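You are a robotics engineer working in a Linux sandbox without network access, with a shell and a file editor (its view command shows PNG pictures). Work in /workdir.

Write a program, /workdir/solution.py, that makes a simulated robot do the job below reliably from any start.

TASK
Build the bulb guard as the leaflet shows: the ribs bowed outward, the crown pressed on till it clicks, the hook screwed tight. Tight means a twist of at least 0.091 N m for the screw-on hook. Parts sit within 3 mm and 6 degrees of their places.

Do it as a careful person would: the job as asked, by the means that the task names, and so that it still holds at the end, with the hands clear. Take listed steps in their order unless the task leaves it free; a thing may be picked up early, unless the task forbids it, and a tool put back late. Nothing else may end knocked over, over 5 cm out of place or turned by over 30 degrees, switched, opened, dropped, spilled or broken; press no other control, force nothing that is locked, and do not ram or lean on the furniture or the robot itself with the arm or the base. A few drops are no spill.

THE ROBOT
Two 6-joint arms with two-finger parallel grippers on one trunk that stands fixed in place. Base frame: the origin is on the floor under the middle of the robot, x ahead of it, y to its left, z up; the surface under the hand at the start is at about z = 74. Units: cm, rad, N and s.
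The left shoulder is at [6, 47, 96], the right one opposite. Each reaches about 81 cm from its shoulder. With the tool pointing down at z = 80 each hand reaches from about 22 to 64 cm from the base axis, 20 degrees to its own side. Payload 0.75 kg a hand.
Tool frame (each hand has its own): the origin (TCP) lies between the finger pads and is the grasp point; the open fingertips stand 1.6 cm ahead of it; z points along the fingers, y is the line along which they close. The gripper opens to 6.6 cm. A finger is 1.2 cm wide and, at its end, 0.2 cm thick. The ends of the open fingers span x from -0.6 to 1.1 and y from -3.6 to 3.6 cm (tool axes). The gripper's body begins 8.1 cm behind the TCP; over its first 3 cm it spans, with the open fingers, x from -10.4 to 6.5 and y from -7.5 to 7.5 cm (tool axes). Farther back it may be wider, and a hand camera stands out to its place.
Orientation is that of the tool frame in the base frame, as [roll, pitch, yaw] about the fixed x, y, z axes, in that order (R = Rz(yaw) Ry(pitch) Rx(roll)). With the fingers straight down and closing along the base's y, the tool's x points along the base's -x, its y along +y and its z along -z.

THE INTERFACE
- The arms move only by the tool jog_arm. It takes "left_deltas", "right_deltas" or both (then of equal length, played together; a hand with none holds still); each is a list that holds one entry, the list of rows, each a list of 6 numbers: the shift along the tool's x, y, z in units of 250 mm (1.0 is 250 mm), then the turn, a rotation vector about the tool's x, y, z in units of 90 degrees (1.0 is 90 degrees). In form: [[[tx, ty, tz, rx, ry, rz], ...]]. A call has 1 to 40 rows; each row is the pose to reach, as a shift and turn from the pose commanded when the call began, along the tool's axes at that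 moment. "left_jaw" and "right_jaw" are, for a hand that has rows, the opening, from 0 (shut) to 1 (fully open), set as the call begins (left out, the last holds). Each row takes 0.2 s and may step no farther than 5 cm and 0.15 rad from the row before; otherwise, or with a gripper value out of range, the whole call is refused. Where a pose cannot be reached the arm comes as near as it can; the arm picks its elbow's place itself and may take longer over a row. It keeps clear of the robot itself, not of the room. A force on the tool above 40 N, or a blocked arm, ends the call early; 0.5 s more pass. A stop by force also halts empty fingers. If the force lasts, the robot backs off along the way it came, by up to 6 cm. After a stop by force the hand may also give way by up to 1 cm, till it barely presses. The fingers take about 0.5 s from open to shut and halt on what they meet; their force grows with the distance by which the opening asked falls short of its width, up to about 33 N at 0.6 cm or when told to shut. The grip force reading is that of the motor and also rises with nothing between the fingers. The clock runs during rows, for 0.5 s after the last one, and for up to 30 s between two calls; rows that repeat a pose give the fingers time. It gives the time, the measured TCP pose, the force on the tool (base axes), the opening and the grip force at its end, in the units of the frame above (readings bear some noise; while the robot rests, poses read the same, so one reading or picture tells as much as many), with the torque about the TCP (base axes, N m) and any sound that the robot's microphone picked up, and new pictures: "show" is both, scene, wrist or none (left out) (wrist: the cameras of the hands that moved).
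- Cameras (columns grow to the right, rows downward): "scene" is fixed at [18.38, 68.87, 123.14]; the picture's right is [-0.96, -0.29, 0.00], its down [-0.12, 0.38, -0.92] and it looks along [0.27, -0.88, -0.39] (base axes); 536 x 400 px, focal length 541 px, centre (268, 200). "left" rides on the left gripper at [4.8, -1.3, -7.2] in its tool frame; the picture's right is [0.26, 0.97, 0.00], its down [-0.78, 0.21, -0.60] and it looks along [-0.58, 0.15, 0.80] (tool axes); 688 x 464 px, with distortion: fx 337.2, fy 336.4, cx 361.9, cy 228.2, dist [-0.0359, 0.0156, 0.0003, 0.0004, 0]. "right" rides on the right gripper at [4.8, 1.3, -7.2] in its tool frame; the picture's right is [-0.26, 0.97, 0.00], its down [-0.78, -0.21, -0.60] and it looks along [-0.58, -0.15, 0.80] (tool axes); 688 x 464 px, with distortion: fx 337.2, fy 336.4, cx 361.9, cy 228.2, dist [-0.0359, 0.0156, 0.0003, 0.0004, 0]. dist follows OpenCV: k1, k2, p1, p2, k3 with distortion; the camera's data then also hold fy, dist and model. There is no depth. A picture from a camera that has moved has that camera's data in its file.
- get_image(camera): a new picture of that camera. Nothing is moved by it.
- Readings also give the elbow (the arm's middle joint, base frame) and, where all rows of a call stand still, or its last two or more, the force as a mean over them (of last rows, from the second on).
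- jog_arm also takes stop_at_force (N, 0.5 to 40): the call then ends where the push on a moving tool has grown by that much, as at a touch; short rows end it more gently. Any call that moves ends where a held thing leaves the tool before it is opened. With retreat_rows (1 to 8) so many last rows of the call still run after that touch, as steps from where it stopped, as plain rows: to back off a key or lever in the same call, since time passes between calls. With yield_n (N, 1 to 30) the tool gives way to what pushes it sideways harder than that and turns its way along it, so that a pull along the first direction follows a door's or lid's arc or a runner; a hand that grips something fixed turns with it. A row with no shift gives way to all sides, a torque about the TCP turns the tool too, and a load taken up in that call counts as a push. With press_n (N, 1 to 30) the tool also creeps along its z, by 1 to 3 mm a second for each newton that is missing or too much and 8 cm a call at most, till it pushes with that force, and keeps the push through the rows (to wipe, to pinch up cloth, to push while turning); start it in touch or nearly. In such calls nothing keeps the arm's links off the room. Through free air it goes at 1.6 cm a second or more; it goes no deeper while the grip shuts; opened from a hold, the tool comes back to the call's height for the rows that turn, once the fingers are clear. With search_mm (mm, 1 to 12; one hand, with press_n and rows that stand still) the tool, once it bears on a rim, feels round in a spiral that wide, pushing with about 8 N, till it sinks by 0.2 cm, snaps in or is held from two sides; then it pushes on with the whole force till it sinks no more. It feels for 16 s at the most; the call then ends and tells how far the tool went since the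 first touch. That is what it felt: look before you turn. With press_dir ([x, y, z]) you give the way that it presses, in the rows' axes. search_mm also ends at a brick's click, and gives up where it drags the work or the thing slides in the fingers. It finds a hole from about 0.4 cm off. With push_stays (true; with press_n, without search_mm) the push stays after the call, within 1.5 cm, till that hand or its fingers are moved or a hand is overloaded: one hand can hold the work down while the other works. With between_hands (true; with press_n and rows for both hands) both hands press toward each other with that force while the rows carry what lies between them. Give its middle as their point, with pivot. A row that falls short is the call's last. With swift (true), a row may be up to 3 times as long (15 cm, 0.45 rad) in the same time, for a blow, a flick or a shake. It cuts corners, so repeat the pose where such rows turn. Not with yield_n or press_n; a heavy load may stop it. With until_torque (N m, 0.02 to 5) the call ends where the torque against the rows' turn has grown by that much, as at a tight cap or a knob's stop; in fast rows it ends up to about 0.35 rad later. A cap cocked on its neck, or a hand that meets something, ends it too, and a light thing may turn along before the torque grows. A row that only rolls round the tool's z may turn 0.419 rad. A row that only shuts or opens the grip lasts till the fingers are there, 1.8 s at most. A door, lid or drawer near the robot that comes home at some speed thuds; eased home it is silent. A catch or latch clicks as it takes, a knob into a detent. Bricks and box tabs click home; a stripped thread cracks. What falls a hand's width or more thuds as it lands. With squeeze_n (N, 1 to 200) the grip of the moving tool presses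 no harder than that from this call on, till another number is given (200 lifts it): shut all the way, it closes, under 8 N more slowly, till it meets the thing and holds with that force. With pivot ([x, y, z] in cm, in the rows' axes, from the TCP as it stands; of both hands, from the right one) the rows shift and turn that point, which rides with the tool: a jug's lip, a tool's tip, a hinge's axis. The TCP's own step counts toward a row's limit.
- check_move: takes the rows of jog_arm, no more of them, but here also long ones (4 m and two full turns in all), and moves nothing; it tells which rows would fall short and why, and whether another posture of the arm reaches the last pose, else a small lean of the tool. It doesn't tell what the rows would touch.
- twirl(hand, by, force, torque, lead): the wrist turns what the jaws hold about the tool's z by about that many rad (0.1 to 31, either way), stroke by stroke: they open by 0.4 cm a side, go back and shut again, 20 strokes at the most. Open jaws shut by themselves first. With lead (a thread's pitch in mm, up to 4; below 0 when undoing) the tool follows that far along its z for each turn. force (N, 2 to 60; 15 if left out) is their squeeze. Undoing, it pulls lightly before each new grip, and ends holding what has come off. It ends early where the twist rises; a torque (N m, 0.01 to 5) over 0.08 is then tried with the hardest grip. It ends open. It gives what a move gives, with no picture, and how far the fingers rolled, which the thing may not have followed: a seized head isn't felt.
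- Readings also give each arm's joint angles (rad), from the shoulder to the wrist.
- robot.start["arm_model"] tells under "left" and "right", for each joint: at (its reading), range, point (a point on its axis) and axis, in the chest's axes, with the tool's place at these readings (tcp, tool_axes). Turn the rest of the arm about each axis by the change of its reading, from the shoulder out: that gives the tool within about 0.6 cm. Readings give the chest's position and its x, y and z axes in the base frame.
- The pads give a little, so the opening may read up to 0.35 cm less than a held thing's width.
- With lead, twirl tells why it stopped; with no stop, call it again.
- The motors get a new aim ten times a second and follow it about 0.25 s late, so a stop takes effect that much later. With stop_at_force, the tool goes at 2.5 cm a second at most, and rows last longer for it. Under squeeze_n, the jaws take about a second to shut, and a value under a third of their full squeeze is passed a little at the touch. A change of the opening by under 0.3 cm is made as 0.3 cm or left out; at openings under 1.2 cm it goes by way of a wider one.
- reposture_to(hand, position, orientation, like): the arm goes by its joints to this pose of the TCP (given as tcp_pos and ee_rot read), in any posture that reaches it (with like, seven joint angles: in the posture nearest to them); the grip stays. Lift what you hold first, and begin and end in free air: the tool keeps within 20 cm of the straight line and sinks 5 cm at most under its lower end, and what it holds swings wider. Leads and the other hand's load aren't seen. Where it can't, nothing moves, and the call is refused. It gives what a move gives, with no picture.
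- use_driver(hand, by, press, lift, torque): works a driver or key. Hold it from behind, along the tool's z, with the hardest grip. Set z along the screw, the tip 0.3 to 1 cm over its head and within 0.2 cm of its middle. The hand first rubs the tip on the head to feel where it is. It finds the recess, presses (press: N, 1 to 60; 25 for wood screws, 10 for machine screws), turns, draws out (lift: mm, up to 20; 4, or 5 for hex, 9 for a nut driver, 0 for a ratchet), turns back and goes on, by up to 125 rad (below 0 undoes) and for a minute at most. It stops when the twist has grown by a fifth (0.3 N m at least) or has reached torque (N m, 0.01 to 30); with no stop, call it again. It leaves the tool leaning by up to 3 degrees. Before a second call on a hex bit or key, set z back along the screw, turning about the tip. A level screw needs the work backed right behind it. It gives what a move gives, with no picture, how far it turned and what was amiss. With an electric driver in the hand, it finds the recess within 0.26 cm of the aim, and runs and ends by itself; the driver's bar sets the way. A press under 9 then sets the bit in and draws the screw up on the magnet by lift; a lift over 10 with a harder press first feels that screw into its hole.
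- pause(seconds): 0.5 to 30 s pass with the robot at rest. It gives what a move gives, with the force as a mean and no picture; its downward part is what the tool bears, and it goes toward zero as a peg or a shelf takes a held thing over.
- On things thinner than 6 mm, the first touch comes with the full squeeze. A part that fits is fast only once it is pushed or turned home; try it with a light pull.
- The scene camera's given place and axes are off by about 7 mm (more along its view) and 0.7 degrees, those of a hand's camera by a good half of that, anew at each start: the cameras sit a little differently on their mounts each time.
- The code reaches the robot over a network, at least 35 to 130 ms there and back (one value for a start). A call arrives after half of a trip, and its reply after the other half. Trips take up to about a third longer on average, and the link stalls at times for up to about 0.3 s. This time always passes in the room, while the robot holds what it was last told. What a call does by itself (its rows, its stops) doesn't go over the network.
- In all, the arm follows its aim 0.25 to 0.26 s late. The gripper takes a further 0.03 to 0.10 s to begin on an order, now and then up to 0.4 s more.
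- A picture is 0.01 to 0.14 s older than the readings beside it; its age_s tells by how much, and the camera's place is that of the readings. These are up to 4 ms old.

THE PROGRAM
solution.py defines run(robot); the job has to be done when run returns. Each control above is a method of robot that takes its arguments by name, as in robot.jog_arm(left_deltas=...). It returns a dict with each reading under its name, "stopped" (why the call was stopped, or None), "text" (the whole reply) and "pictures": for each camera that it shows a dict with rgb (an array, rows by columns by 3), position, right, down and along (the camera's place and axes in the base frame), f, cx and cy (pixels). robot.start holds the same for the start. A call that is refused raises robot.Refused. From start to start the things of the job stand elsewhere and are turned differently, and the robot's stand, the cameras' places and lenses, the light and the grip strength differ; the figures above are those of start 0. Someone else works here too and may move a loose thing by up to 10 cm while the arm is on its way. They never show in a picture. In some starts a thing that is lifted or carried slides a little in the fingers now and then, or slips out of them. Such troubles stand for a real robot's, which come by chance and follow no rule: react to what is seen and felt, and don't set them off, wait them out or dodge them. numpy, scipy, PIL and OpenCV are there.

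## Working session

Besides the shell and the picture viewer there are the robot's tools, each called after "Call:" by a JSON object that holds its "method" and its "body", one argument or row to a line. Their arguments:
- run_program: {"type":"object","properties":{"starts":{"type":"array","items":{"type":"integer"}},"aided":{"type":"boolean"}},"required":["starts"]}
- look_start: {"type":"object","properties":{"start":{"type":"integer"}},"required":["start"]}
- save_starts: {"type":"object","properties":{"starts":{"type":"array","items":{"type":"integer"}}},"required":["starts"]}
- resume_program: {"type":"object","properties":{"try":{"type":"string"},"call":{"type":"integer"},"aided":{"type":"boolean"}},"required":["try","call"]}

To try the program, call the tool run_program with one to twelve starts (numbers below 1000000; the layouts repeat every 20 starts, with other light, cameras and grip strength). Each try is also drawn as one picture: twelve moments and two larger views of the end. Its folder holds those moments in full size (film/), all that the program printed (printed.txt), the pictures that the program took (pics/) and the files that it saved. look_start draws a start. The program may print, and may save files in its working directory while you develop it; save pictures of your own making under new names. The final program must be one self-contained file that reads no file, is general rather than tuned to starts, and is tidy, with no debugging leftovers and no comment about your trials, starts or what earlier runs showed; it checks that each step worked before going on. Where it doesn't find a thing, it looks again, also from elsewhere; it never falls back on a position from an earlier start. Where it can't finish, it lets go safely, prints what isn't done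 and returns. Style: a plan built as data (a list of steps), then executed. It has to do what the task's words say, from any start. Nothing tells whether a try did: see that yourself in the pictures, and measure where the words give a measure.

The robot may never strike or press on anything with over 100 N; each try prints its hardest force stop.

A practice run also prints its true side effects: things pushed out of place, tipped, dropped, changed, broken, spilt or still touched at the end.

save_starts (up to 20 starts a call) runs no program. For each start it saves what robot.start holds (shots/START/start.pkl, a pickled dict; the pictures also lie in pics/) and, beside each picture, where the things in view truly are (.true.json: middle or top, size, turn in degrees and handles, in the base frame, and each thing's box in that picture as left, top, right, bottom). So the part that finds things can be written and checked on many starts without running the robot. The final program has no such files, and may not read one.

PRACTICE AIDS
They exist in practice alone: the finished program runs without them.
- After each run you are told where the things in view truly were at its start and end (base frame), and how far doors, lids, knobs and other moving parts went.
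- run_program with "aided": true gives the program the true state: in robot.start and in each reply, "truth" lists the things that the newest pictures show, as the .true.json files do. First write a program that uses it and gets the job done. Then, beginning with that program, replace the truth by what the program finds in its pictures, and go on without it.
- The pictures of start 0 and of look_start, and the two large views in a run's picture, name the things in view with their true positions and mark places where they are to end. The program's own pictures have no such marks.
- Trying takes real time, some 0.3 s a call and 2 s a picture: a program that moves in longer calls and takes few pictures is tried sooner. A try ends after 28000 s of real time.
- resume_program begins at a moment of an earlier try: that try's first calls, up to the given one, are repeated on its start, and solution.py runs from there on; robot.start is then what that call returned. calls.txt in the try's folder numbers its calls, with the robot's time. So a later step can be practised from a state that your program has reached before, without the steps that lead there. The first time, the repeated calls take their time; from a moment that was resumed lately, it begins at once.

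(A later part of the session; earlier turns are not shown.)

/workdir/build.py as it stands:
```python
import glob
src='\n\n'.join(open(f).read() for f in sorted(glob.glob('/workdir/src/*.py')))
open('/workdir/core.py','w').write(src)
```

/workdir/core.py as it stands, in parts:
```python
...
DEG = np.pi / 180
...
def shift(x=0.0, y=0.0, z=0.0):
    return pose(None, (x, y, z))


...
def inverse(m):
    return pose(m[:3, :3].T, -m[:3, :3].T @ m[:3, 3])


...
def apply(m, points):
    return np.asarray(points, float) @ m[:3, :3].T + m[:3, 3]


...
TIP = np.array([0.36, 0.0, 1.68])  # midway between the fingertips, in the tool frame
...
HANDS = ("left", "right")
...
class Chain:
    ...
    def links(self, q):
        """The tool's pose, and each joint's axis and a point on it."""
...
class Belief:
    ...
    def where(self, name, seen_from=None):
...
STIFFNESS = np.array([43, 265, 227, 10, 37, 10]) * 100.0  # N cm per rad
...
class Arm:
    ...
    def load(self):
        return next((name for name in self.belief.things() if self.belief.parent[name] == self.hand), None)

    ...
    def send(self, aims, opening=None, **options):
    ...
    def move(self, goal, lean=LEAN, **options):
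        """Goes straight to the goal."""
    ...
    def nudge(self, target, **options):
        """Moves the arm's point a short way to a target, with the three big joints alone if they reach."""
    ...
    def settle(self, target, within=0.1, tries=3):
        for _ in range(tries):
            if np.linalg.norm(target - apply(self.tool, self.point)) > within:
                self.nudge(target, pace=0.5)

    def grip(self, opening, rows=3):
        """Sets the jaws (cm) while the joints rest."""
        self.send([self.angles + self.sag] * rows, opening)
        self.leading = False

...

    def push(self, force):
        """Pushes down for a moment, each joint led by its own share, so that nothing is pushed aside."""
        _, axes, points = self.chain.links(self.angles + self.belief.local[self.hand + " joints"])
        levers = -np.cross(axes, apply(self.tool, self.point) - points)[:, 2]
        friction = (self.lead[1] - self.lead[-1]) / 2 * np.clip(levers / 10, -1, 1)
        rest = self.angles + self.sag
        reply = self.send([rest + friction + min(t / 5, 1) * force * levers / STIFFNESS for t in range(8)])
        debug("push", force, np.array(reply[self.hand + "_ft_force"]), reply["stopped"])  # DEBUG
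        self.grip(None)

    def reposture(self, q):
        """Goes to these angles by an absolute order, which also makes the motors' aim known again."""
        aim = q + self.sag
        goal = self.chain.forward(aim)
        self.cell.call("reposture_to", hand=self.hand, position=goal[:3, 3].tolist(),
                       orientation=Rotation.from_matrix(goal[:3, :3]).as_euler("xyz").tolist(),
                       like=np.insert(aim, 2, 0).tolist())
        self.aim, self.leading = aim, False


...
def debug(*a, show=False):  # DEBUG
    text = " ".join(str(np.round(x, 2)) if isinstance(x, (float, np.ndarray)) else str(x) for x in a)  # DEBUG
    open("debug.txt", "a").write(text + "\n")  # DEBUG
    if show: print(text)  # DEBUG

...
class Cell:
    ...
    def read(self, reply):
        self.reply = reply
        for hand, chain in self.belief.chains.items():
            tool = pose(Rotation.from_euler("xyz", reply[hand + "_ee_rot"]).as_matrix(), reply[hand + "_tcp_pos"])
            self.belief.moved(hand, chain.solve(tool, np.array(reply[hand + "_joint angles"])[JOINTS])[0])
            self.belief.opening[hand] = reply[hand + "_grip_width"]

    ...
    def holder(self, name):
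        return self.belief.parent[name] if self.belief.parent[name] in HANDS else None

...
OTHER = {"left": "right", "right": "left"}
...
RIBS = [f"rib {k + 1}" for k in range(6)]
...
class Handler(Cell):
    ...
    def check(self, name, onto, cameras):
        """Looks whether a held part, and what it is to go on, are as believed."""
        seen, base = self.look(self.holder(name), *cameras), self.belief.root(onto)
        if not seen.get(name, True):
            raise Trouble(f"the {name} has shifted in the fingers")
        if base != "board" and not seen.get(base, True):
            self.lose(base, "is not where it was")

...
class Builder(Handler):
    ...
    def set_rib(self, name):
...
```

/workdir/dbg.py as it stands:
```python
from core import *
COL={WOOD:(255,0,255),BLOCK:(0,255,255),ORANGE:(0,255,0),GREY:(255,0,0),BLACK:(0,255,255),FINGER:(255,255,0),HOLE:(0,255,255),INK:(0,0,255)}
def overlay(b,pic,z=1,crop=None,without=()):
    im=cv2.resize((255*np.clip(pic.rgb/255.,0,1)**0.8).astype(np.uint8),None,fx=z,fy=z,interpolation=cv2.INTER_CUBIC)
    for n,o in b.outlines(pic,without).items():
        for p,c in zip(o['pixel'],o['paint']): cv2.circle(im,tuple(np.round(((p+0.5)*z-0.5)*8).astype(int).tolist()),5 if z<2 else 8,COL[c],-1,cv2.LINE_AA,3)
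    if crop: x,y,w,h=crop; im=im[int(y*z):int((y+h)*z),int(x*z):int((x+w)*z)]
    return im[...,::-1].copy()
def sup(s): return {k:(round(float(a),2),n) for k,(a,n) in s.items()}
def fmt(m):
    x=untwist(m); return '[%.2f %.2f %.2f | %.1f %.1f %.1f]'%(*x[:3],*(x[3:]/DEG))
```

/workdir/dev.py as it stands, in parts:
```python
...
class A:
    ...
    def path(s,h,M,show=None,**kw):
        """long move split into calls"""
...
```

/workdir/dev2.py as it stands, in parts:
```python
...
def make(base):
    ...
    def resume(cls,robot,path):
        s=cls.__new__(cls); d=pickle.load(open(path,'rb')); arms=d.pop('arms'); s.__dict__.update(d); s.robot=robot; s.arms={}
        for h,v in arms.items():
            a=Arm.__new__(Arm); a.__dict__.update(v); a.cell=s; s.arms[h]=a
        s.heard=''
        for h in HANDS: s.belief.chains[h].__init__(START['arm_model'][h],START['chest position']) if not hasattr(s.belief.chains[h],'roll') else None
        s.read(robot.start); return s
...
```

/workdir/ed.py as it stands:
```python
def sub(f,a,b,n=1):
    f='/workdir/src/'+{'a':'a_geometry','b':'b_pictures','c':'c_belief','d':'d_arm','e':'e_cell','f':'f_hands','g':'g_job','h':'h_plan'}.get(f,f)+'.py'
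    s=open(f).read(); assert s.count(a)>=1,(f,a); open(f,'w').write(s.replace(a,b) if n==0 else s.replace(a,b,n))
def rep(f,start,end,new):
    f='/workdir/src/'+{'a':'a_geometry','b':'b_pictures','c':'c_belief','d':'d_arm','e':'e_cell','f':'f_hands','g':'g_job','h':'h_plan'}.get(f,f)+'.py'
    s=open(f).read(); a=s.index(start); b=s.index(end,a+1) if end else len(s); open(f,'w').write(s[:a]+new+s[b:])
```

```bash
cd /workdir; cut -c1-170 runs/049_start108/printed.txt | head -60
```

```text
621 n28 q 2.19 tw 0.074 z 0.070 F [2.  6.9 5.3] | oF [ 1.3 -1.9 -0.4] oT 0.03 2.5
630 n32 q 2.19 tw 0.071 z 0.070 F [3.1 8.  2.3] | oF [ 0.7 -2.9  0.3] oT 0.03 2.42
639 n32 q 2.19 tw 0.046 z 0.050 F [-0.8 -0.6 -0.3] | oF [-1.8 -2.9  1.6] oT 0.01 2.51
648 n32 q 2.19 tw 0.037 z 0.040 F [0.2 0.4 1.2] | oF [ 0.4 -2.3  0.8] oT -0.02 2.5
655 n32 q 2.19 tw 0.030 z 0.030 F [-2.3  0.5 -6.3] | oF [-0.6 -2.3  3. ] oT 0.05 2.5
663 n32 q 2.19 tw 0.026 z 0.030 F [-0.1  0.8 -0.4] | oF [-0.8 -1.3  1. ] oT 0.02 2.51
672 n32 q 2.19 tw 0.037 z 0.040 F [-2.7 -6.3 -1. ] | oF [-0.4 -0.4  3.6] oT 0.01 2.5
679 n32 q 2.19 tw 0.058 z 0.060 F [-2.9 -2.   0.7] | oF [-0.1 -1.8  1.6] oT -0.01 2.42
687 n32 q 2.19 tw 0.027 z 0.030 F [-0.9  1.5 -2.8] | oF [-0.3 -1.5  1.7] oT -0.02 2.34
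694 n32 q 2.19 tw 0.023 z 0.020 F [2.  6.2 2.8] | oF [ 0.6 -2.2 -1.8] oT -0.01 2.34
   call 701 jog_arm stopped in row 12 (right hand): the torque grew by the amount asked; c=m {}
701 n32 q 0.17 tw -0.073 z -0.070 F [ 0.8 -0.3 -0.5] | oF [-1.   0.4  1.5] oT 0.06 2.32
     collar [34.7, -1.6, 77.2] y-33.0 t3 hoop [34.7, -1.4, 84.1] y-160.0 t3 crown [34.5, -1.0, 91.1] y-33.0 t3 hook [34.4, -0.9, 94.6] y-154.0 t3
702 n7 q 0.23 tw 0.114 z 0.110 F [-3.  -4.9 -0.4] | oF [0.3 0.7 0.5] oT -0.05 2.32
     collar [34.4, -1.5, 77.2] y-36.0 t2 hoop [34.5, -1.2, 84.1] y-163.0 t2 crown [34.4, -0.9, 91.1] y-36.0 t2 hook [34.3, -0.8, 94.6] y-158.0 t2
703 n7 q 0.30 tw 0.199 z 0.190 F [-0.2  2.2 -0.2] | oF [ 0.8 -0.3 -1. ] oT -0.08 2.32
     collar [34.4, -1.2, 77.1] y-38.0 t2 hoop [34.4, -1.0, 84.0] y-166.0 t2 crown [34.2, -0.8, 91.0] y-39.0 t2 hook [34.1, -0.7, 94.5] y-162.0 t2
704 n7 q 0.38 tw 0.156 z 0.150 F [1.6 6.3 1.6] | oF [-0.4 -1.2 -2.1] oT -0.03 2.32
     collar [34.5, -0.9, 77.0] y-40.0 t1 hoop [34.4, -0.9, 83.9] y-167.0 t1 crown [34.1, -0.7, 90.9] y-40.0 t1 hook [34.0, -0.7, 94.4] y-165.0 t2
705 n7 q 0.46 tw 0.145 z 0.140 F [-0.4  3.6  1.2] | oF [ 0.8 -1.9 -1.5] oT -0.02 2.32
     collar [34.5, -0.9, 77.0] y-40.0 t2 hoop [34.4, -0.9, 83.9] y-168.0 t2 crown [34.1, -0.7, 90.9] y-41.0 t2 hook [34.0, -0.7, 94.4] y-170.0 t2
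706 n7 q 0.55 tw 0.158 z 0.150 F [-3.9 -3.4  0.5] | oF [ 0.5 -0.7  0.1] oT 0.01 2.32
     collar [34.5, -0.9, 77.1] y-42.0 t2 hoop [34.4, -0.9, 84.0] y-169.0 t2 crown [34.1, -0.7, 90.9] y-42.0 t2 hook [33.9, -0.6, 94.5] y-174.0 t2
707 n7 q 0.62 tw 0.178 z 0.170 F [-1.   5.2  0.3] | oF [ 2.  -2.2 -1.6] oT 0.03 2.32
     collar [34.5, -0.7, 77.1] y-45.0 t2 hoop [34.3, -0.7, 84.0] y-173.0 t2 crown [34.0, -0.6, 90.9] y-46.0 t2 hook [33.8, -0.5, 94.5] y-178.0 t2
708 n7 q 0.70 tw 0.248 z 0.230 F [-5.5 -0.6 -0.8] | oF [ 1.6 -3.9 -0.6] oT -0.04 2.32
     collar [34.5, -0.5, 77.1] y-48.0 t3 hoop [34.2, -0.6, 84.0] y-176.0 t3 crown [33.8, -0.5, 91.0] y-49.0 t3 hook [33.6, -0.5, 94.5] y179.0 t3
strokes 10 2.32
709 n3 q 0.69 tw -0.003 z 0.000 F [ 5.4  6.5 -0.1] | oF [ 1.4 -0.1  0.2] oT 0.12 5.02
     collar [34.5, -0.5, 77.1] y-48.0 t3 hoop [34.2, -0.6, 84.0] y-176.0 t3 crown [33.8, -0.4, 90.9] y-49.0 t3 hook [33.5, -0.4, 94.5] y179.0 t3
710 n11 q 0.69 tw -0.010 z -0.010 F [-3.4 -4.3 -1.9] | oF [-0.7  0.3  1. ] oT 0.12 5.02
     collar [34.5, -0.5, 77.1] y-48.0 t3 hoop [34.2, -0.5, 84.0] y-176.0 t3 crown [33.8, -0.4, 90.9] y-49.0 t3 hook [33.5, -0.4, 94.5] y179.0 t3
     collar [34.4, -0.5, 76.9] y-48.0 t0 hoop [34.8, -0.6, 83.8] y-175.0 t2 crown [34.4, -0.5, 90.8] y-49.0 t0 hook [34.4, -0.5, 94.3] y179.0 t0
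     collar [34.4, -0.5, 76.9] y-48.0 t0 hoop [34.8, -0.6, 83.8] y-176.0 t2 crown [34.4, -0.5, 90.8] y-49.0 t0 hook [34.4, -0.5, 94.3] y179.0 t0
```

```bash
cd /workdir; cat > t20.py <<'EOF'
from dev2 import *
import glob,re
for run in sys.argv[1:]:
    marks=dict((int(a),int(b)) for a,b in re.findall(r'M(\d+)@(\d+)',open('runs/%s/printed.txt'%run).read()))
    print(run,marks[10],marks[11],marks[12])
    first=None
    for f in sorted(glob.glob('runs/%s/l[0-9]*.pkl'%run)):
        n=int(f[-8:-4])
        if n<marks[11]-25 or n>marks[12]: continue
        pre,raw,rest,b=pickle.load(open(f,'rb'))
        C=b.where('collar'); top=max(HANDS,key=lambda h:b.where(h)[2,3]); o=OTHER[top]
        first=b.where(o) if first is None else first
        print(n,'collar',C[:3,3],'axis',C[:2,2]/DEG,top,'tool axis',-b.where(top)[:2,2]/DEG,'tip',apply(b.where(top,'crown'),TIP),'steady',apply(b.where(o),TIP)-apply(first,TIP),(b.where(o)[:3,:3]@first[:3,:3].T)[:2,2]/DEG)
EOF
python3 t20.py 048_start108 048_start110 048_start103 048_start100
```

```text
048_start108 541 607 713
586 collar [34.73 -0.55 75.99] axis [-0.45 -0.19] right tool axis [0.45 0.47] tip [ 0.11 -0.1   4.43] steady [0. 0. 0.] [0. 0.]
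594 collar [34.78 -0.63 76.  ] axis [-0.22 -0.08] right tool axis [0.11 0.42] tip [ 0.06 -0.03  3.46] steady [-0.    0.03 -0.01] [-0.27 -0.01]
598 collar [34.68 -0.7  75.95] axis [0.1 0.3] right tool axis [-0.45 -0.22] tip [0.12 0.09 3.33] steady [-0.01  0.05 -0.09] [-0.26 -0.14]
601 collar [34.68 -0.72 75.94] axis [0.11 0.3 ] right tool axis [-0.45 -0.17] tip [0.14 0.1  3.33] steady [ 0.    0.03 -0.11] [-0.4  -0.19]
610 collar [34.67 -0.89 75.93] axis [0.06 0.45] right tool axis [-0.4   0.52] tip [0.17 0.11 3.32] steady [ 0.11  0.03 -0.04] [-0.56 -0.2 ]
616 collar [34.7  -0.81 75.93] axis [-0.36  0.01] right tool axis [-0.36  0.68] tip [-0.57 -0.26  2.97] steady [-0.17 -0.22 -0.08] [-0.93 -0.41]
624 collar [34.91 -0.87 75.98] axis [-1.29 -0.54] right tool axis [-0.06  0.81] tip [-0.34 -0.17  3.24] steady [-0.27 -0.4   0.06] [-1.08 -0.3 ]
631 collar [35.11 -1.05 76.01] axis [-1.75 -0.05] right tool axis [0.06 0.98] tip [-0.33 -0.22  3.1 ] steady [-0.25 -0.38  0.05] [-1.29 -0.38]
638 collar [35.21 -1.09 76.04] axis [-2.01  0.01] right tool axis [0.05 0.82] tip [-0.16 -0.19  3.15] steady [-0.24 -0.38  0.08] [-1.39 -0.31]
644 collar [35.2  -1.09 76.06] axis [-2.06  0.16] right tool axis [0.14 0.9 ] tip [-0.21 -0.25  3.2 ] steady [-0.25 -0.32  0.06] [-1.51 -0.37]
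651 collar [35.22 -1.01 76.08] axis [-2.31 -0.21] right tool axis [0.32 1.22] tip [-0.16 -0.24  3.12] steady [-0.25 -0.34  0.15] [-1.45 -0.27]
658 collar [35.25 -1.02 76.08] axis [-2.31 -0.5 ] right tool axis [0.71 1.95] tip [-0.24 -0.13  3.02] steady [-0.24 -0.36  0.16] [-1.54 -0.29]
666 collar [35.13 -1.14 76.06] axis [-1.97  0.17] right tool axis [0.59 2.19] tip [-0.22 -0.23  2.83] steady [-0.27 -0.31  0.08] [-1.49 -0.4 ]
672 collar [35.15 -1.12 76.07] axis [-2.33  0.01] right tool axis [0.58 2.19] tip [-0.14 -0.2   3.01] steady [-0.22 -0.31  0.15] [-1.63 -0.3 ]
679 collar [35.05 -1.16 76.06] axis [-2.28  0.34] right tool axis [0.6  2.32] tip [-0.03 -0.27  3.4 ] steady [-0.21 -0.26  0.1 ] [-1.7  -0.39]
698 collar [34.73 -1.25 76.05] axis [-1.73  0.99] right tool axis [1.36 2.19] tip [ 0.06 -0.14  3.24] steady [-0.21 -0.27  0.04] [-1.47 -0.56]
048_start110 531 611 749
592 collar [38.33  0.36 76.21] axis [-1.04 -1.19] right tool axis [-0.1  -2.64] tip [ 0.59 -0.04  4.76] steady [0. 0. 0.] [-0.  0.]
597 collar [38.34  0.36 76.22] axis [-1.06 -1.17] right tool axis [-0.18 -2.84] tip [ 0.55 -0.05  4.84] steady [0.01 0.01 0.01] [-0.03 -0.01]
601 collar [38.23  0.19 76.31] axis [-0.02 -0.14] right tool axis [-1.   -3.42] tip [0.24 0.29 3.23] steady [0.16 0.06 0.  ] [0.34 0.18]
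604 collar [38.31  0.37 76.33] axis [-0.18 -0.36] right tool axis [-1.19 -3.76] tip [0.24 0.28 3.23] steady [0.19 0.03 0.02] [0.14 0.13]
614 collar [38.21 -0.01 76.25] axis [0.1 0.7] right tool axis [-0.89 -2.98] tip [0.22 0.27 3.24] steady [0.26 0.04 0.14] [-0.07  0.27]
621 collar [38.41  0.2  76.25] axis [-0.99 -0.53] right tool axis [-1.1  -3.22] tip [-0.03 -0.18  3.83] steady [-0.02 -0.06 -0.04] [-0.21  0.24]
630 collar [38.48  0.39 76.25] axis [-1.   -1.77] right tool axis [-0.38 -1.79] tip [-0.27 -0.53  2.77] steady [ 0.02 -0.06  0.09] [-0.06  0.29]
639 collar [38.56  0.47 76.27] axis [-1.7  -2.35] right tool axis [-0.74 -2.13] tip [-0.04 -0.21  3.67] steady [-0.01 -0.12  0.18] [-0.21  0.49]
646 collar [38.65  0.52 76.28] axis [-1.85 -2.47] right tool axis [-0.94 -2.13] tip [ 0.04 -0.3   4.17] steady [ 0.05 -0.07  0.19] [-0.32  0.41]
653 collar [38.8   0.58 76.32] axis [-2.27 -3.  ] right tool axis [-0.57 -1.35] tip [ 0.02 -0.31  4.12] steady [ 0.07 -0.13  0.28] [-0.37  0.56]
660 collar [38.71  0.51 76.3 ] axis [-1.93 -2.42] right tool axis [-0.38 -1.18] tip [ 0.15 -0.39  4.15] steady [ 0.08 -0.01  0.21] [-0.45  0.41]
669 collar [38.63  0.41 76.29] axis [-1.72 -2.56] right tool axis [0.72 0.17] tip [-0.08 -0.15  3.94] steady [ 0.   -0.11  0.21] [-0.44  0.28]
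678 collar [38.61  0.4  76.29] axis [-1.86 -2.77] right tool axis [1.32 1.3 ] tip [-0.11 -0.3   2.81] steady [-0.02 -0.13  0.21] [-0.42  0.33]
705 collar [38.45  0.46 76.32] axis [-3.39 -2.4 ] right tool axis [1.69 0.39] tip [ 0.44 -0.02  4.13] steady [ 0.16 -0.16  0.44] [-0.24  0.8 ]
720 collar [39.74  3.05 76.4 ] axis [-2.65 -3.93] right tool axis [-1.46 -1.79] tip [-0.58 -0.89  5.1 ] steady [0.91 1.57 1.05] [-0.38  1.44]
726 collar [39.9   3.11 76.41] axis [-3.25 -5.03] right tool axis [-3.21 -4.1 ] tip [0.42 0.22 4.54] steady [0.97 1.52 1.23] [-0.59  1.68]
732 collar [39.96  3.15 76.42] axis [-3.62 -5.16] right tool axis [-4.02 -5.6 ] tip [ 0.39 -0.1   3.07] steady [0.97 1.51 1.27] [-0.64  1.71]
048_start103 506 571 672
550 collar [34.82 -0.27 76.  ] axis [-0.64  0.5 ] left tool axis [1.21 0.07] tip [-0.15 -0.17  4.34] steady [0. 0. 0.] [-0.  0.]
558 collar [34.9  -0.38 76.04] axis [-0.72  0.78] left tool axis [0.14 0.59] tip [-0.16 -0.16  3.49] steady [ 0.07 -0.02  0.07] [ 0.14 -0.02]
562 collar [35.05 -0.45 76.03] axis [-0.45  0.28] left tool axis [-0.85  2.03] tip [ 0.06 -0.19  3.32] steady [ 0.27 -0.24  0.02] [0.07 0.15]
565 collar [35.09 -0.46 76.05] axis [-0.48  0.34] left tool axis [-0.86  2.07] tip [ 0.06 -0.19  3.32] steady [ 0.17 -0.15  0.03] [-0.03  0.13]
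574 collar [35.08 -0.48 76.07] axis [-0.38  0.5 ] left tool axis [-1.09  2.34] tip [ 0.07 -0.19  3.3 ] steady [ 0.26 -0.16  0.11] [-0.21  0.06]
581 collar [35.28 -0.52 76.02] axis [-0.82  0.91] left tool axis [-1.31  2.96] tip [-0.2   0.09  3.74] steady [ 0.24 -0.39  0.08] [0.03 0.28]
589 collar [36.09 -0.92 76.11] axis [-3.01  2.2 ] left tool axis [-1.26  2.87] tip [-0.34  0.11  3.74] steady [ 0.56 -0.55  0.36] [0.02 0.09]
597 collar [35.84 -1.2  76.14] axis [-2.51  2.96] left tool axis [-0.9   2.59] tip [-0.11  0.08  3.61] steady [ 0.49 -0.56  0.42] [-0.03  0.34]
605 collar [35.9  -1.35 76.19] axis [-2.84  3.4 ] left tool axis [-0.51  2.13] tip [-0.22  0.2   3.26] steady [ 0.51 -0.56  0.5 ] [0.06 0.22]
612 collar [35.86 -1.4  76.19] axis [-2.92  3.47] left tool axis [-0.15  2.01] tip [-0.22  0.27  3.06] steady [ 0.47 -0.51  0.54] [-0.07  0.28]
618 collar [35.82 -1.34 76.2 ] axis [-2.97  3.43] left tool axis [-0.24  2.3 ] tip [-0.16  0.14  3.17] steady [ 0.4  -0.49  0.52] [-0.12  0.25]
625 collar [35.92 -1.4  76.23] axis [-3.    3.27] left tool axis [-0.39  2.52] tip [-0.28  0.14  3.18] steady [ 0.47 -0.51  0.59] [-0.26  0.14]
632 collar [35.83 -1.41 76.22] axis [-2.84  3.46] left tool axis [-0.27  2.26] tip [-0.16  0.14  2.95] steady [ 0.41 -0.51  0.54] [-0.29  0.27]
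639 collar [35.87 -1.4  76.22] axis [-3.    3.52] left tool axis [-0.36  2.57] tip [-0.23  0.01  2.98] steady [ 0.4  -0.48  0.55] [-0.3   0.28]
647 collar [35.73 -1.36 76.2 ] axis [-2.52  3.5 ] left tool axis [-0.26  2.43] tip [-0.2   0.02  3.09] steady [ 0.36 -0.47  0.52] [-0.21  0.35]
654 collar [35.77 -1.25 76.2 ] axis [-2.88  3.15] left tool axis [-0.04  2.12] tip [-0.24  0.06  2.5 ] steady [ 0.3  -0.42  0.52] [-0.31  0.28]
048_start100 657 725 822
704 collar [32.7  -1.86 75.98] axis [-0.65 -0.58] right tool axis [0.06 0.26] tip [0.29 0.26 4.25] steady [0. 0. 0.] [-0. -0.]
712 collar [32.78 -1.88 75.99] axis [-0.85 -0.63] right tool axis [-0.25  0.42] tip [0.17 0.09 3.4 ] steady [ 0.   -0.02  0.02] [-0.01  0.12]
716 collar [32.81 -1.95 75.91] axis [-0.32 -0.31] right tool axis [-0.86  0.03] tip [0.01 0.29 3.27] steady [ 0.17 -0.01 -0.11] [ 0.29 -0.06]
719 collar [32.82 -1.95 75.9 ] axis [-0.32 -0.32] right tool axis [-0.85  0.02] tip [0.01 0.3  3.28] steady [ 0.17  0.   -0.2 ] [ 0.26 -0.2 ]
728 collar [32.83 -2.2  75.94] axis [-0.44  0.12] right tool axis [-0.87  0.4 ] tip [0.01 0.3  3.29] steady [ 0.2   0.02 -0.17] [ 0.3  -0.13]
735 collar [32.84 -2.19 75.95] axis [-0.62 -0.09] right tool axis [-1.05 -0.17] tip [-0.01 -0.27  3.35] steady [ 0.34 -0.21 -0.17] [ 0.07 -0.11]
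741 collar [32.94 -2.09 75.99] axis [-0.96 -0.63] right tool axis [-0.95  0.08] tip [ 0.11 -0.28  3.4 ] steady [ 0.35 -0.21 -0.05] [-0.18  0.14]
749 collar [33.06 -1.98 76.02] axis [-1.21 -1.18] right tool axis [-0.88  0.45] tip [-0.   -0.31  3.46] steady [ 0.37 -0.19  0.01] [-0.35  0.22]
756 collar [33.02 -1.98 76.03] axis [-1.1  -1.16] right tool axis [-0.67  0.64] tip [ 0.08 -0.26  3.23] steady [ 0.33 -0.2   0.01] [-0.26  0.16]
763 collar [33.14 -1.98 76.03] axis [-1.18 -0.88] right tool axis [-0.68  0.46] tip [ 0.05 -0.21  3.06] steady [ 0.42 -0.15  0.  ] [-0.42  0.11]
772 collar [33.21 -2.01 76.05] axis [-1.27 -0.96] right tool axis [-0.67  0.86] tip [ 0.06 -0.27  3.1 ] steady [ 0.45 -0.14  0.01] [-0.43  0.1 ]
781 collar [33.2  -2.04 76.05] axis [-1.42 -0.96] right tool axis [-0.46  1.21] tip [ 0.04 -0.24  2.77] steady [ 0.4  -0.16  0.03] [-0.43  0.1 ]
787 collar [33.12 -1.98 76.05] axis [-1.47 -1.05] right tool axis [-0.51  1.13] tip [ 0.11 -0.23  2.85] steady [ 0.39 -0.15  0.03] [-0.43  0.1 ]
794 collar [33.1  -1.97 76.06] axis [-1.56 -1.42] right tool axis [-0.43  1.18] tip [ 0.11 -0.14  3.  ] steady [ 0.36 -0.21  0.08] [-0.38  0.2 ]
802 collar [33.1  -1.99 76.06] axis [-1.37 -1.11] right tool axis [-0.3   1.29] tip [ 0.16 -0.24  3.03] steady [ 0.41 -0.14  0.03] [-0.43  0.1 ]
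809 collar [33.09 -1.99 76.06] axis [-1.58 -1.38] right tool axis [0.02 1.61] tip [ 0.06 -0.12  2.9 ] steady [ 0.38 -0.18  0.04] [-0.43  0.1 ]
```

```bash
cd /workdir; for s in 100 101 102 103 104 105 106 107 108 109 110 111; do echo -n "$s: "; grep '^sink rib' runs/048_start$s/debug.txt | awk '{print $3}' | uniq -c | awk '{printf "%s ", $1}'; echo; done; grep '^sink rib 3' runs/048_start100/debug.txt | cut -c1-170; grep '^sink rib 2' runs/048_start109/debug.txt | cut -c1-170
```

```text
100: 2 4 23 9 1 2 
101: 3 9 12 4 1 1 
102: 1 2 1 1 4 2 
103: 3 1 5 5 1 2 
104: 1 1 4 3 4 3 
105: 2 1 6 1 2 4 
106: 1 1 2 1 1 1 
107: 5 2 1 13 2 3 
108: 5 1 2 2 5 6 
109: 2 26 4 1 6 4 
110: 1 2 4 6 2 1 
111: 1 4 3 2 5 3 
sink rib 3 left 0 aim [ 0.08 -0.05] landed [ 0.1  -0.06  1.37] seen [0.15 0.11 1.41] tilt [-0.19 -0.11  0.08] mouth 0 call 221
sink rib 3 left 1 aim [ 0.   -0.06] landed [-0.15 -0.01  1.3 ] seen [-0.02 -0.    1.32] tilt [-0.3  -0.4  -0.56] mouth 0 call 225
sink rib 3 left 2 aim [ 0.02 -0.09] landed [-0.07 -0.1   1.27] seen [0.01 0.06 1.34] tilt [-0.19 -0.16 -0.3 ] mouth 0 call 230
sink rib 3 left 3 aim [ 0.03 -0.04] landed [ 0.05 -0.03  1.36] seen [0.11 0.13 1.43] tilt [-0.23 -0.19  0.16] mouth 0 call 237
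sink rib 3 left 4 aim [-0.04 -0.08] landed [-0.12 -0.04  1.22] seen [-0.07 -0.    1.12] tilt [-0.36 -0.42 -0.16] mouth 0 call 241
sink rib 3 left 5 aim [ 0.04 -0.09] landed [-0.09 -0.07  1.31] seen [0.02 0.07 1.36] tilt [-0.12 -0.01  0.34] mouth 0 call 247
sink rib 3 left 6 aim [-0.01 -0.03] landed [-0.17  0.08  1.35] seen [-0.07  0.23  1.43] tilt [-0.31 -0.2   0.21] mouth 0 call 252
sink rib 3 left 7 aim [-0.01 -0.13] landed [-0.14 -0.07  1.28] seen [-0.03  0.01  1.32] tilt [-0.33  0.01  0.12] mouth 0 call 258
sink rib 3 left 8 aim [ 0.13 -0.03] landed [-0.06  0.12  1.41] seen [0.03 0.27 1.43] tilt [-0.06 -0.16 -0.  ] mouth 0 call 276
sink rib 3 left 9 aim [ 0.01 -0.09] landed [-0.08 -0.07  1.3 ] seen [-0.    0.01  1.32] tilt [-0.21 -0.23  0.29] mouth 0 call 282
sink rib 3 left 10 aim [ 0.08 -0.15] landed [ 0.07 -0.13  1.39] seen [0.06 0.03 1.43] tilt [-0.14 -0.14  0.56] mouth 0 call 288
sink rib 3 left 11 aim [ 0.06 -0.04] landed [-0.04  0.04  1.37] seen [0.03 0.19 1.42] tilt [-0.    0.11  0.35] mouth 0 call 294
sink rib 3 left 12 aim [-0.03 -0.14] landed [-0.19 -0.08  1.28] seen [-0.06 -0.01  1.3 ] tilt [-0.16  0.06  0.24] mouth 0 call 301
sink rib 3 left 13 aim [ 0.1  -0.12] landed [-0.05  0.02  1.42] seen [0.05 0.13 1.44] tilt [-0.33 -0.09  0.37] mouth 0 call 306
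sink rib 3 left 14 aim [-0.01 -0.05] landed [-0.2   0.03  1.4 ] seen [-0.06  0.18  1.43] tilt [ 0.22 -0.03  0.21] mouth 0 call 312
sink rib 3 left 15 aim [ 0.02 -0.19] landed [-0.11 -0.1   1.33] seen [-0.06  0.03  1.33] tilt [ 0.01 -0.34  0.3 ] mouth 0 call 319
sink rib 3 left 16 aim [0.14 0.  ] landed [-0.04  0.08  1.41] seen [0.04 0.31 1.42] tilt [0.06 0.26 0.13] mouth 0 call 339
sink rib 3 left 17 aim [-0.02 -0.11] landed [-0.09 -0.08  1.34] seen [0.02 0.   1.36] tilt [-0.3  -0.18  0.31] mouth 0 call 343
sink rib 3 left 18 aim [ 0.1  -0.16] landed [-0.09 -0.11  1.31] seen [-0.01  0.01  1.33] tilt [-0.39 -0.14  0.34] mouth 0 call 348
sink rib 3 left 19 aim [ 0.04 -0.01] landed [-0.13  0.07  1.38] seen [0.01 0.2  1.43] tilt [-0.03 -0.18 -0.1 ] mouth 0 call 352
sink rib 3 left 20 aim [-0.02 -0.17] landed [-0.07  0.01  0.9 ] seen [-0.07 -0.01  0.93] tilt [-0.21 -0.58 -1.03] mouth 0 call 357
sink rib 3 left 21 aim [0. 0.] landed [-0.08  0.06  0.44] seen [-0.1  -0.01  0.49] tilt [ 0.25  0.02 -0.83] mouth 0 call 362
sink rib 3 left 22 aim [0. 0.] landed [-0.18  0.1  -0.01] seen [-0.09 -0.03  0.02] tilt [ 0.39  0.21 -1.65] mouth 0 call 368
sink rib 2 left 0 aim [0.08 0.05] landed [0.07 0.04 1.33] seen [ 0.19 -0.05  1.33] tilt [ 0.26 -0.54 -0.18] mouth 0 call 166
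sink rib 2 left 1 aim [-0.01  0.07] landed [-0.05  0.11  1.36] seen [0.05 0.01 1.36] tilt [ 0.1  -0.28 -0.2 ] mouth 0 call 173
sink rib 2 left 2 aim [-0.01  0.02] landed [0.   0.01 1.3 ] seen [ 0.04 -0.1   1.24] tilt [-0.03 -0.08  0.37] mouth 0 call 177
sink rib 2 left 3 aim [0.01 0.08] landed [-0.07  0.05  1.3 ] seen [-0.07 -0.12  1.29] tilt [-0.04 -0.04 -0.16] mouth 0 call 182
sink rib 2 left 4 aim [-0.04  0.06] landed [-0.02  0.01  1.27] seen [ 0.02 -0.12  1.22] tilt [-0.07 -0.04 -0.28] mouth 0 call 187
sink rib 2 left 5 aim [0.03 0.05] landed [0.02 0.02 1.23] seen [ 0.   -0.14  1.24] tilt [-0.02 -0.17 -0.46] mouth 0 call 193
sink rib 2 left 6 aim [-0.02  0.13] landed [-0.06  0.09  1.35] seen [-0.12 -0.15  1.35] tilt [ 0.06 -0.32 -1.76] mouth 0 call 200
sink rib 2 left 7 aim [-0.02  0.04] landed [-0.14 -0.04  1.28] seen [-0.02 -0.13  1.22] tilt [ 0.09 -0.39 -0.27] mouth 0 call 204
sink rib 2 left 8 aim [0.13 0.06] landed [ 0.02 -0.05  1.35] seen [ 0.16 -0.16  1.32] tilt [-0.11 -0.   -0.37] mouth 0 call 221
sink rib 2 left 9 aim [-0.02  0.11] landed [-0.08  0.    1.26] seen [-0.04 -0.14  1.22] tilt [-0.09 -0.08  0.03] mouth 0 call 226
sink rib 2 left 10 aim [0.05 0.05] landed [0.   0.03 1.27] seen [ 0.04 -0.08  1.24] tilt [ 0.06 -0.34 -0.48] mouth 0 call 232
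sink rib 2 left 11 aim [0.04 0.17] landed [-0.17  0.09  1.35] seen [-0.1  -0.06  1.32] tilt [-0.02 -0.16 -0.16] mouth 0 call 237
sink rib 2 left 12 aim [-0.03  0.07] landed [-0.13 -0.06  1.2 ] seen [-0.05 -0.14  1.06] tilt [ 0.11 -0.38 -0.35] mouth 0 call 243
sink rib 2 left 13 aim [0.1 0.1] landed [-0.13 -0.01  1.27] seen [-0.13 -0.21  1.25] tilt [-0.31  0.34 -0.72] mouth 0 call 250
sink rib 2 left 14 aim [0.   0.18] landed [-0.16 -0.01  1.25] seen [-0.08 -0.11  1.23] tilt [-0.2  -0.05 -0.01] mouth 0 call 256
sink rib 2 left 15 aim [0.03 0.05] landed [-0.3  -0.07  0.5 ] seen [-0.06 -0.13  0.42] tilt [ 0.07 -0.48 -0.3 ] mouth 0 call 263
sink rib 2 left 16 aim [0.14 0.09] landed [-0.03  0.03  1.31] seen [ 0.07 -0.08  1.28] tilt [-0.15  0.2  -0.14] mouth 0 call 282
sink rib 2 left 17 aim [-0.02  0.08] landed [-0.14 -0.02  1.23] seen [-0.04 -0.16  1.24] tilt [ 0.13 -0.37 -0.2 ] mouth 0 call 288
sink rib 2 left 18 aim [0.11 0.04] landed [-0.06 -0.09  1.26] seen [ 0.04 -0.18  1.24] tilt [-0.04  0.    0.04] mouth 0 call 293
sink rib 2 left 19 aim [0.04 0.19] landed [-0.13  0.1   1.28] seen [-0.04 -0.12  1.25] tilt [ 0.05 -0.2  -0.65] mouth 0 call 300
sink rib 2 left 20 aim [-0.01  0.05] landed [-0.08  0.03  1.2 ] seen [-0.02 -0.13  1.2 ] tilt [-0.03 -0.1  -0.18] mouth 0 call 306
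sink rib 2 left 21 aim [0.13 0.13] landed [-0.02  0.03  1.25] seen [ 0.05 -0.07  1.23] tilt [ 0.01 -0.24 -0.21] mouth 0 call 313
sink rib 2 left 22 aim [-0.04  0.17] landed [-0.25  0.09  1.28] seen [-0.1  -0.02  1.29] tilt [-0.04 -0.17 -0.41] mouth 0 call 317
sink rib 2 left 23 aim [0.06 0.02] landed [-0.11  0.01  1.22] seen [ 0.01 -0.13  1.16] tilt [-0.08 -0.13 -0.02] mouth 0 call 322
sink rib 2 left 0 aim [0.08 0.04] landed [ 0.05 -0.04  1.33] seen [ 0.14 -0.16  1.33] tilt [-0.41  0.18 -0.24] mouth 0 call 347
sink rib 2 left 1 aim [0.01 0.09] landed [ 0.05  0.   -0.1 ] seen [-0.   -0.14 -0.08] tilt [ 0.36 -0.59 -1.18] mouth 0 call 358
```

```bash
cd /workdir; cat > /tmp/e2.py <<'EOF'
from ed import *
rep('d','    def push(self, force):','    def reposture','''    def push(self, force, wiggle=0.0):
        """Pushes down for a moment, each joint led by its own share, so that nothing is pushed aside."""
        _, axes, points = self.chain.links(self.angles + self.belief.local[self.hand + " joints"])
        levers = -np.cross(axes, apply(self.tool, self.point) - points)[:, 2]
        touch = self.angles + self.sag + (self.lead[1] - self.lead[-1]) / 2 * np.clip(levers / 10, -1, 1)
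        turns = wiggle * np.array([0, 0, 1, 1, -1, -1, 1, 1, -1, -1, 0, 0])
        reply = self.send([touch + min(row / 4, 1) * force * levers / STIFFNESS + turn * self.chain.roll
                           for row, turn in enumerate(turns)])
        debug("push", force, np.array(reply[self.hand + "_ft_force"]), reply["stopped"])  # DEBUG
        self.grip(None)

''')
EOF
PYTHONPATH=/workdir python3 /tmp/e2.py; python3 build.py; cat > my/mouth.py <<'EOF'
import sys,time; sys.path.insert(0,'/workdir')
from dev2 import *
RESUME=('048_start109',3)
class Done(Exception): pass
class W(make(Builder)):
    keep=False
    def sink(self, name, onto, seat, depth, attempts, is_home, mouth=lambda: 0, cameras=()):
        belief, hand = self.belief, self.holder(name)
        arm = self.arms[hand]; rng=np.random.default_rng(1)
        def place(x, y, z): return belief.where(onto) @ seat @ shift(x, y, z)
        def offset(): return (inverse(seat) @ belief.where(name, onto))[:3, 3]
        outward = (place(0, 0, 0)[:3, 3] - arm.chain.points[1]) @ place(0, 0, 0)[:3, :2]; outward/=np.linalg.norm(outward)
        for attempt in range(24):
            aim=rng.uniform(-.06,.06,2)-0.09*outward; reached=depth
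            while offset()[2]<depth-0.1: arm.move(place(0,0,offset()[2]+0.5) @ belief.where(hand, name), pace=0.3, free=False)
            arm.move(place(*aim, depth + 0.4) @ belief.where(hand, name), pace=0.5, free=False)
            self.check(name, onto, cameras)
            arm.settle(place(*aim, depth + 0.3)[:3, 3]); above=offset()
            arm.nudge(place(*aim, depth - 0.35)[:3, 3], pace=0.2, free=False); a=offset(); log=''
            if a[2]>1.1:
                for f,wg in [((3,0),(3,.05),(6,.05)),((3,.05),(6,.05)),((6,0),(6,.05))][attempt%3]:
                    arm.push(f,wg); log+=' %d%s:%.2f'%(f,'w'*(wg>0),offset()[2])
                    if offset()[2]<1.0: break
            c=belief.where('collar')[:2,3]; self.check(name, onto, cameras)
            print('above',above,'land',a,log,'seen',offset(),'moved',belief.where('collar')[:2,3]-c)
        raise Done()
def run(robot):
    w=W.resume(robot,'/workdir/runs/%s/mark_%d.pkl'%RESUME)
    try: w.set_rib(RIBS[RESUME[1]-2])
    except Done: pass
EOF
cp my/mouth.py solution.py
```

```text
(no output)
```

Call:
{"method": "resume_program", "body": {
  "try": "048_start109",
  "call": 130
}}

```text
start 109: the program ran to its end; ended at 605 s after 272 calls; force stops 0; side effects: guard rib2 is still touched; picture: runs/050_start109/film.png
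truly, at the start (base frame, cm): guard collar middle [42.9, -6.4, 76.9], turned -89.0 degrees; holder bush middle [35.3, 6.5, 77.3], turned -89.0 degrees; curved guard rib middle [38.5, 14.0, 82.9], turned 1.0 degrees; curved guard rib middle [38.4, 20.2, 82.9], turned 1.0 degrees; curved guard rib middle [38.4, 26.4, 82.9], turned 1.0 degrees; curved guard rib middle [37.8, -27.0, 82.9], turned 1.0 degrees; curved guard rib middle [37.9, -33.2, 82.9], turned 1.0 degrees; curved guard rib middle [37.9, -39.4, 82.9], turned 1.0 degrees; guard hoop middle [50.3, 12.6, 76.8], turned -89.0 degrees; guard crown middle [51.6, -23.4, 77.7], turned -89.0 degrees; screw-on hook middle [36.1, -19.1, 78.9], turned -89.0 degrees; bulb guard jig board middle [42.9, -6.4, 75.6], turned -89.0 degrees; bulb guard leaflet middle [73.8, 0.1, 87.3], turned -90.0 degrees
truly, at the end (base frame, cm): guard collar middle [31.4, 2.1, 76.9], turned -81.0 degrees; holder bush middle [31.5, 2.0, 77.7], turned -81.0 degrees; curved guard rib middle [35.1, 5.0, 83.1], turned 39.0 degrees; curved guard rib middle [30.8, 6.4, 84.7], turned 100.0 degrees; curved guard rib middle [38.4, 26.4, 82.9], turned 1.0 degrees; curved guard rib middle [37.8, -27.0, 82.9], turned 1.0 degrees; curved guard rib middle [37.9, -33.2, 82.9], turned 1.0 degrees; curved guard rib middle [37.9, -39.4, 82.9], turned 1.0 degrees; guard hoop middle [50.3, 12.6, 76.8], turned -89.0 degrees; guard crown middle [51.6, -23.4, 77.7], turned -89.0 degrees; screw-on hook middle [36.1, -19.1, 78.9], turned -89.0 degrees; bulb guard jig board middle [42.9, -6.4, 75.6], turned -89.0 degrees; bulb guard leaflet middle [73.8, 0.1, 87.3], turned -90.0 degrees
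above [0.07 0.12 1.58] land [ 0.09 -0.02  1.34]  3:1.33 3w:1.32 6w:0.11 seen [ 0.06 -0.11  0.13] moved [-0.13  0.77]
above [0.05 0.12 1.66] land [-0.02  0.02  1.29]  3w:0.59 seen [ 0.05 -0.13  0.59] moved [-0.2   0.49]
above [0.07 0.06 1.62] land [-0.07  0.02  1.23]  6:0.31 seen [ 0.05 -0.1   0.31] moved [-0.27  0.63]
above [0.05 0.09 1.69] land [-0.01  0.06  1.28]  3:0.78 seen [0.04 0.   0.81] moved [-0.11  0.29]
above [ 0.09 -0.01  1.64] land [ 0.05 -0.01  1.33]  3w:0.80 seen [0.1  0.03 0.79] moved [-0.07  0.59]
above [ 0.11 -0.05  1.9 ] land [ 0.03 -0.    1.29]  6:0.54 seen [ 0.08 -0.01  0.56] moved [-0.06  0.29]
above [0.02 0.11 1.68] land [-0.11  0.05  1.27]  3:0.85 seen [ 0.08 -0.    0.84] moved [-0.06  0.21]
above [0.03 0.08 1.71] land [-0.06  0.04  1.28]  3w:0.66 seen [0.1  0.02 0.67] moved [-0.08  0.3 ]
above [-0.04 -0.03  1.65] land [-0.2  -0.08  1.33]  6:1.38 6w:1.33 seen [ 0.14 -0.17  1.33] moved [-0.01  0.02]
above [ 0.07 -0.02  1.55] land [-0.12 -0.04  1.35]  3:1.33 3w:1.31 6w:1.48 seen [ 0.13 -0.19  1.47] moved [-0.  0.]
above [0.12 0.02 1.69] land [0.13 0.02 1.29]  3w:1.27 6w:1.26 seen [ 0.46 -0.11  1.25] moved [-0.   -0.01]
trace rib 2 left True 0.86 [-0.64  0.17 -0.33  0.75  3.14 -0.63] call 296
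above [0.06 0.12 1.59] land [-0.08  0.06  1.53]  6:1.54 6w:1.53 seen [-0.36  0.04  1.17] moved [ 0.01 -0.02]
above [0.16 0.06 1.59] land [0.16 0.1  1.03]  seen [ 0.27 -0.03  1.13] moved [-0.01 -0.01]
above [0.04 0.08 1.67] land [ 0.02 -0.02  1.08]  seen [ 0.16 -0.13  1.07] moved [-0.   -0.01]
above [-0.   0.1  1.6] land [0.03 0.16 0.83]  seen [0.13 0.05 0.79] moved [ 0.03 -0.08]
above [-0.06 -0.08  1.78] land [-0.01  0.01  1.12]  3:0.80 seen [0.23 0.02 0.81] moved [-0.04  0.14]
above [0.17 0.12 1.62] land [0.16 0.17 1.02]  seen [0.22 0.02 0.98] moved [-0. -0.]
above [0.11 0.04 1.68] land [0.17 0.22 0.85]  seen [0.3  0.09 0.98] moved [-0.  0.]
above [0.01 0.04 1.55] land [0.1  0.07 1.01]  seen [ 0.29 -0.02  1.01] moved [-0. -0.]
above [ 0.14 -0.06  1.67] land [0.11 0.03 0.88]  seen [ 0.19 -0.1   0.87] moved [-0.    0.01]
above [0.04 0.13 1.62] land [0.09 0.13 0.85]  seen [0.29 0.01 0.88] moved [-0.01 -0.  ]
above [ 0.05 -0.02  1.63] land [0.   0.05 0.9 ]  seen [ 0.06 -0.06  1.  ] moved [ 0.   -0.01]
above [0.09 0.01 1.66] land [0.11 0.03 0.95]  seen [ 0.24 -0.05  1.04] moved [-0. -0.]
above [0.11 0.08 1.62] land [0.22 0.09 0.93]  seen [0.37 0.03 0.95] moved [-0.01 -0.01]
```

```bash
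cd /workdir && ls && wc -l src/*.py && cat final.py && cat my/full.py
```

```text
__pycache__
an1.py
an2.py
an3.py
ba.pkl
ba.py
bench.py
build.py
core.py
dbg.py
debug.txt
dev.py
dev2.py
ed.py
final.py
fing.pkl
fing.py
kin.py
mont.py
my
pics
plot.py
rp.sh
runs
shapes.py
shots
solution.py
src
start0
t1.py
t10.py
t11.py
t12.py
t13.py
t14.py
t15.py
t16.py
t17.py
t18.py
t19.py
t2.py
t20.py
t3.py
t4.py
t5.py
t6.py
t7.py
t8.py
t9.py
vis.py
zoom.py
  250 src/a_geometry.py
  177 src/b_pictures.py
  269 src/c_belief.py
  190 src/d_arm.py
  238 src/e_cell.py
  373 src/f_hands.py
  369 src/g_job.py
   39 src/h_plan.py
 1905 total
import re
exec(open('/workdir/build.py').read())
out=[l for l in src.split('\n') if not l.endswith('# DEBUG')]
text=re.sub(r'\n{4,}','\n\n\n','\n'.join(out))
open('/workdir/my/final.py','w').write(text)
compile(text,'final','exec'); print(len(text.split('\n')),'lines', 'debug' in text)
import sys,time; sys.path.insert(0,'/workdir')
from dev2 import *
RESUME=None
def run(robot):
    w=make(Builder)(robot) if not RESUME else make(Builder).resume(robot,'/workdir/runs/%s/mark_%d.pkl'%RESUME)
    for k,step in enumerate(PLAN):
        if RESUME and k<=RESUME[1]: continue
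        ok=carry_out(w,*step); w.mark(str(k))
        if not ok: print('FAILED',step[0]); w.give_up(); return
```

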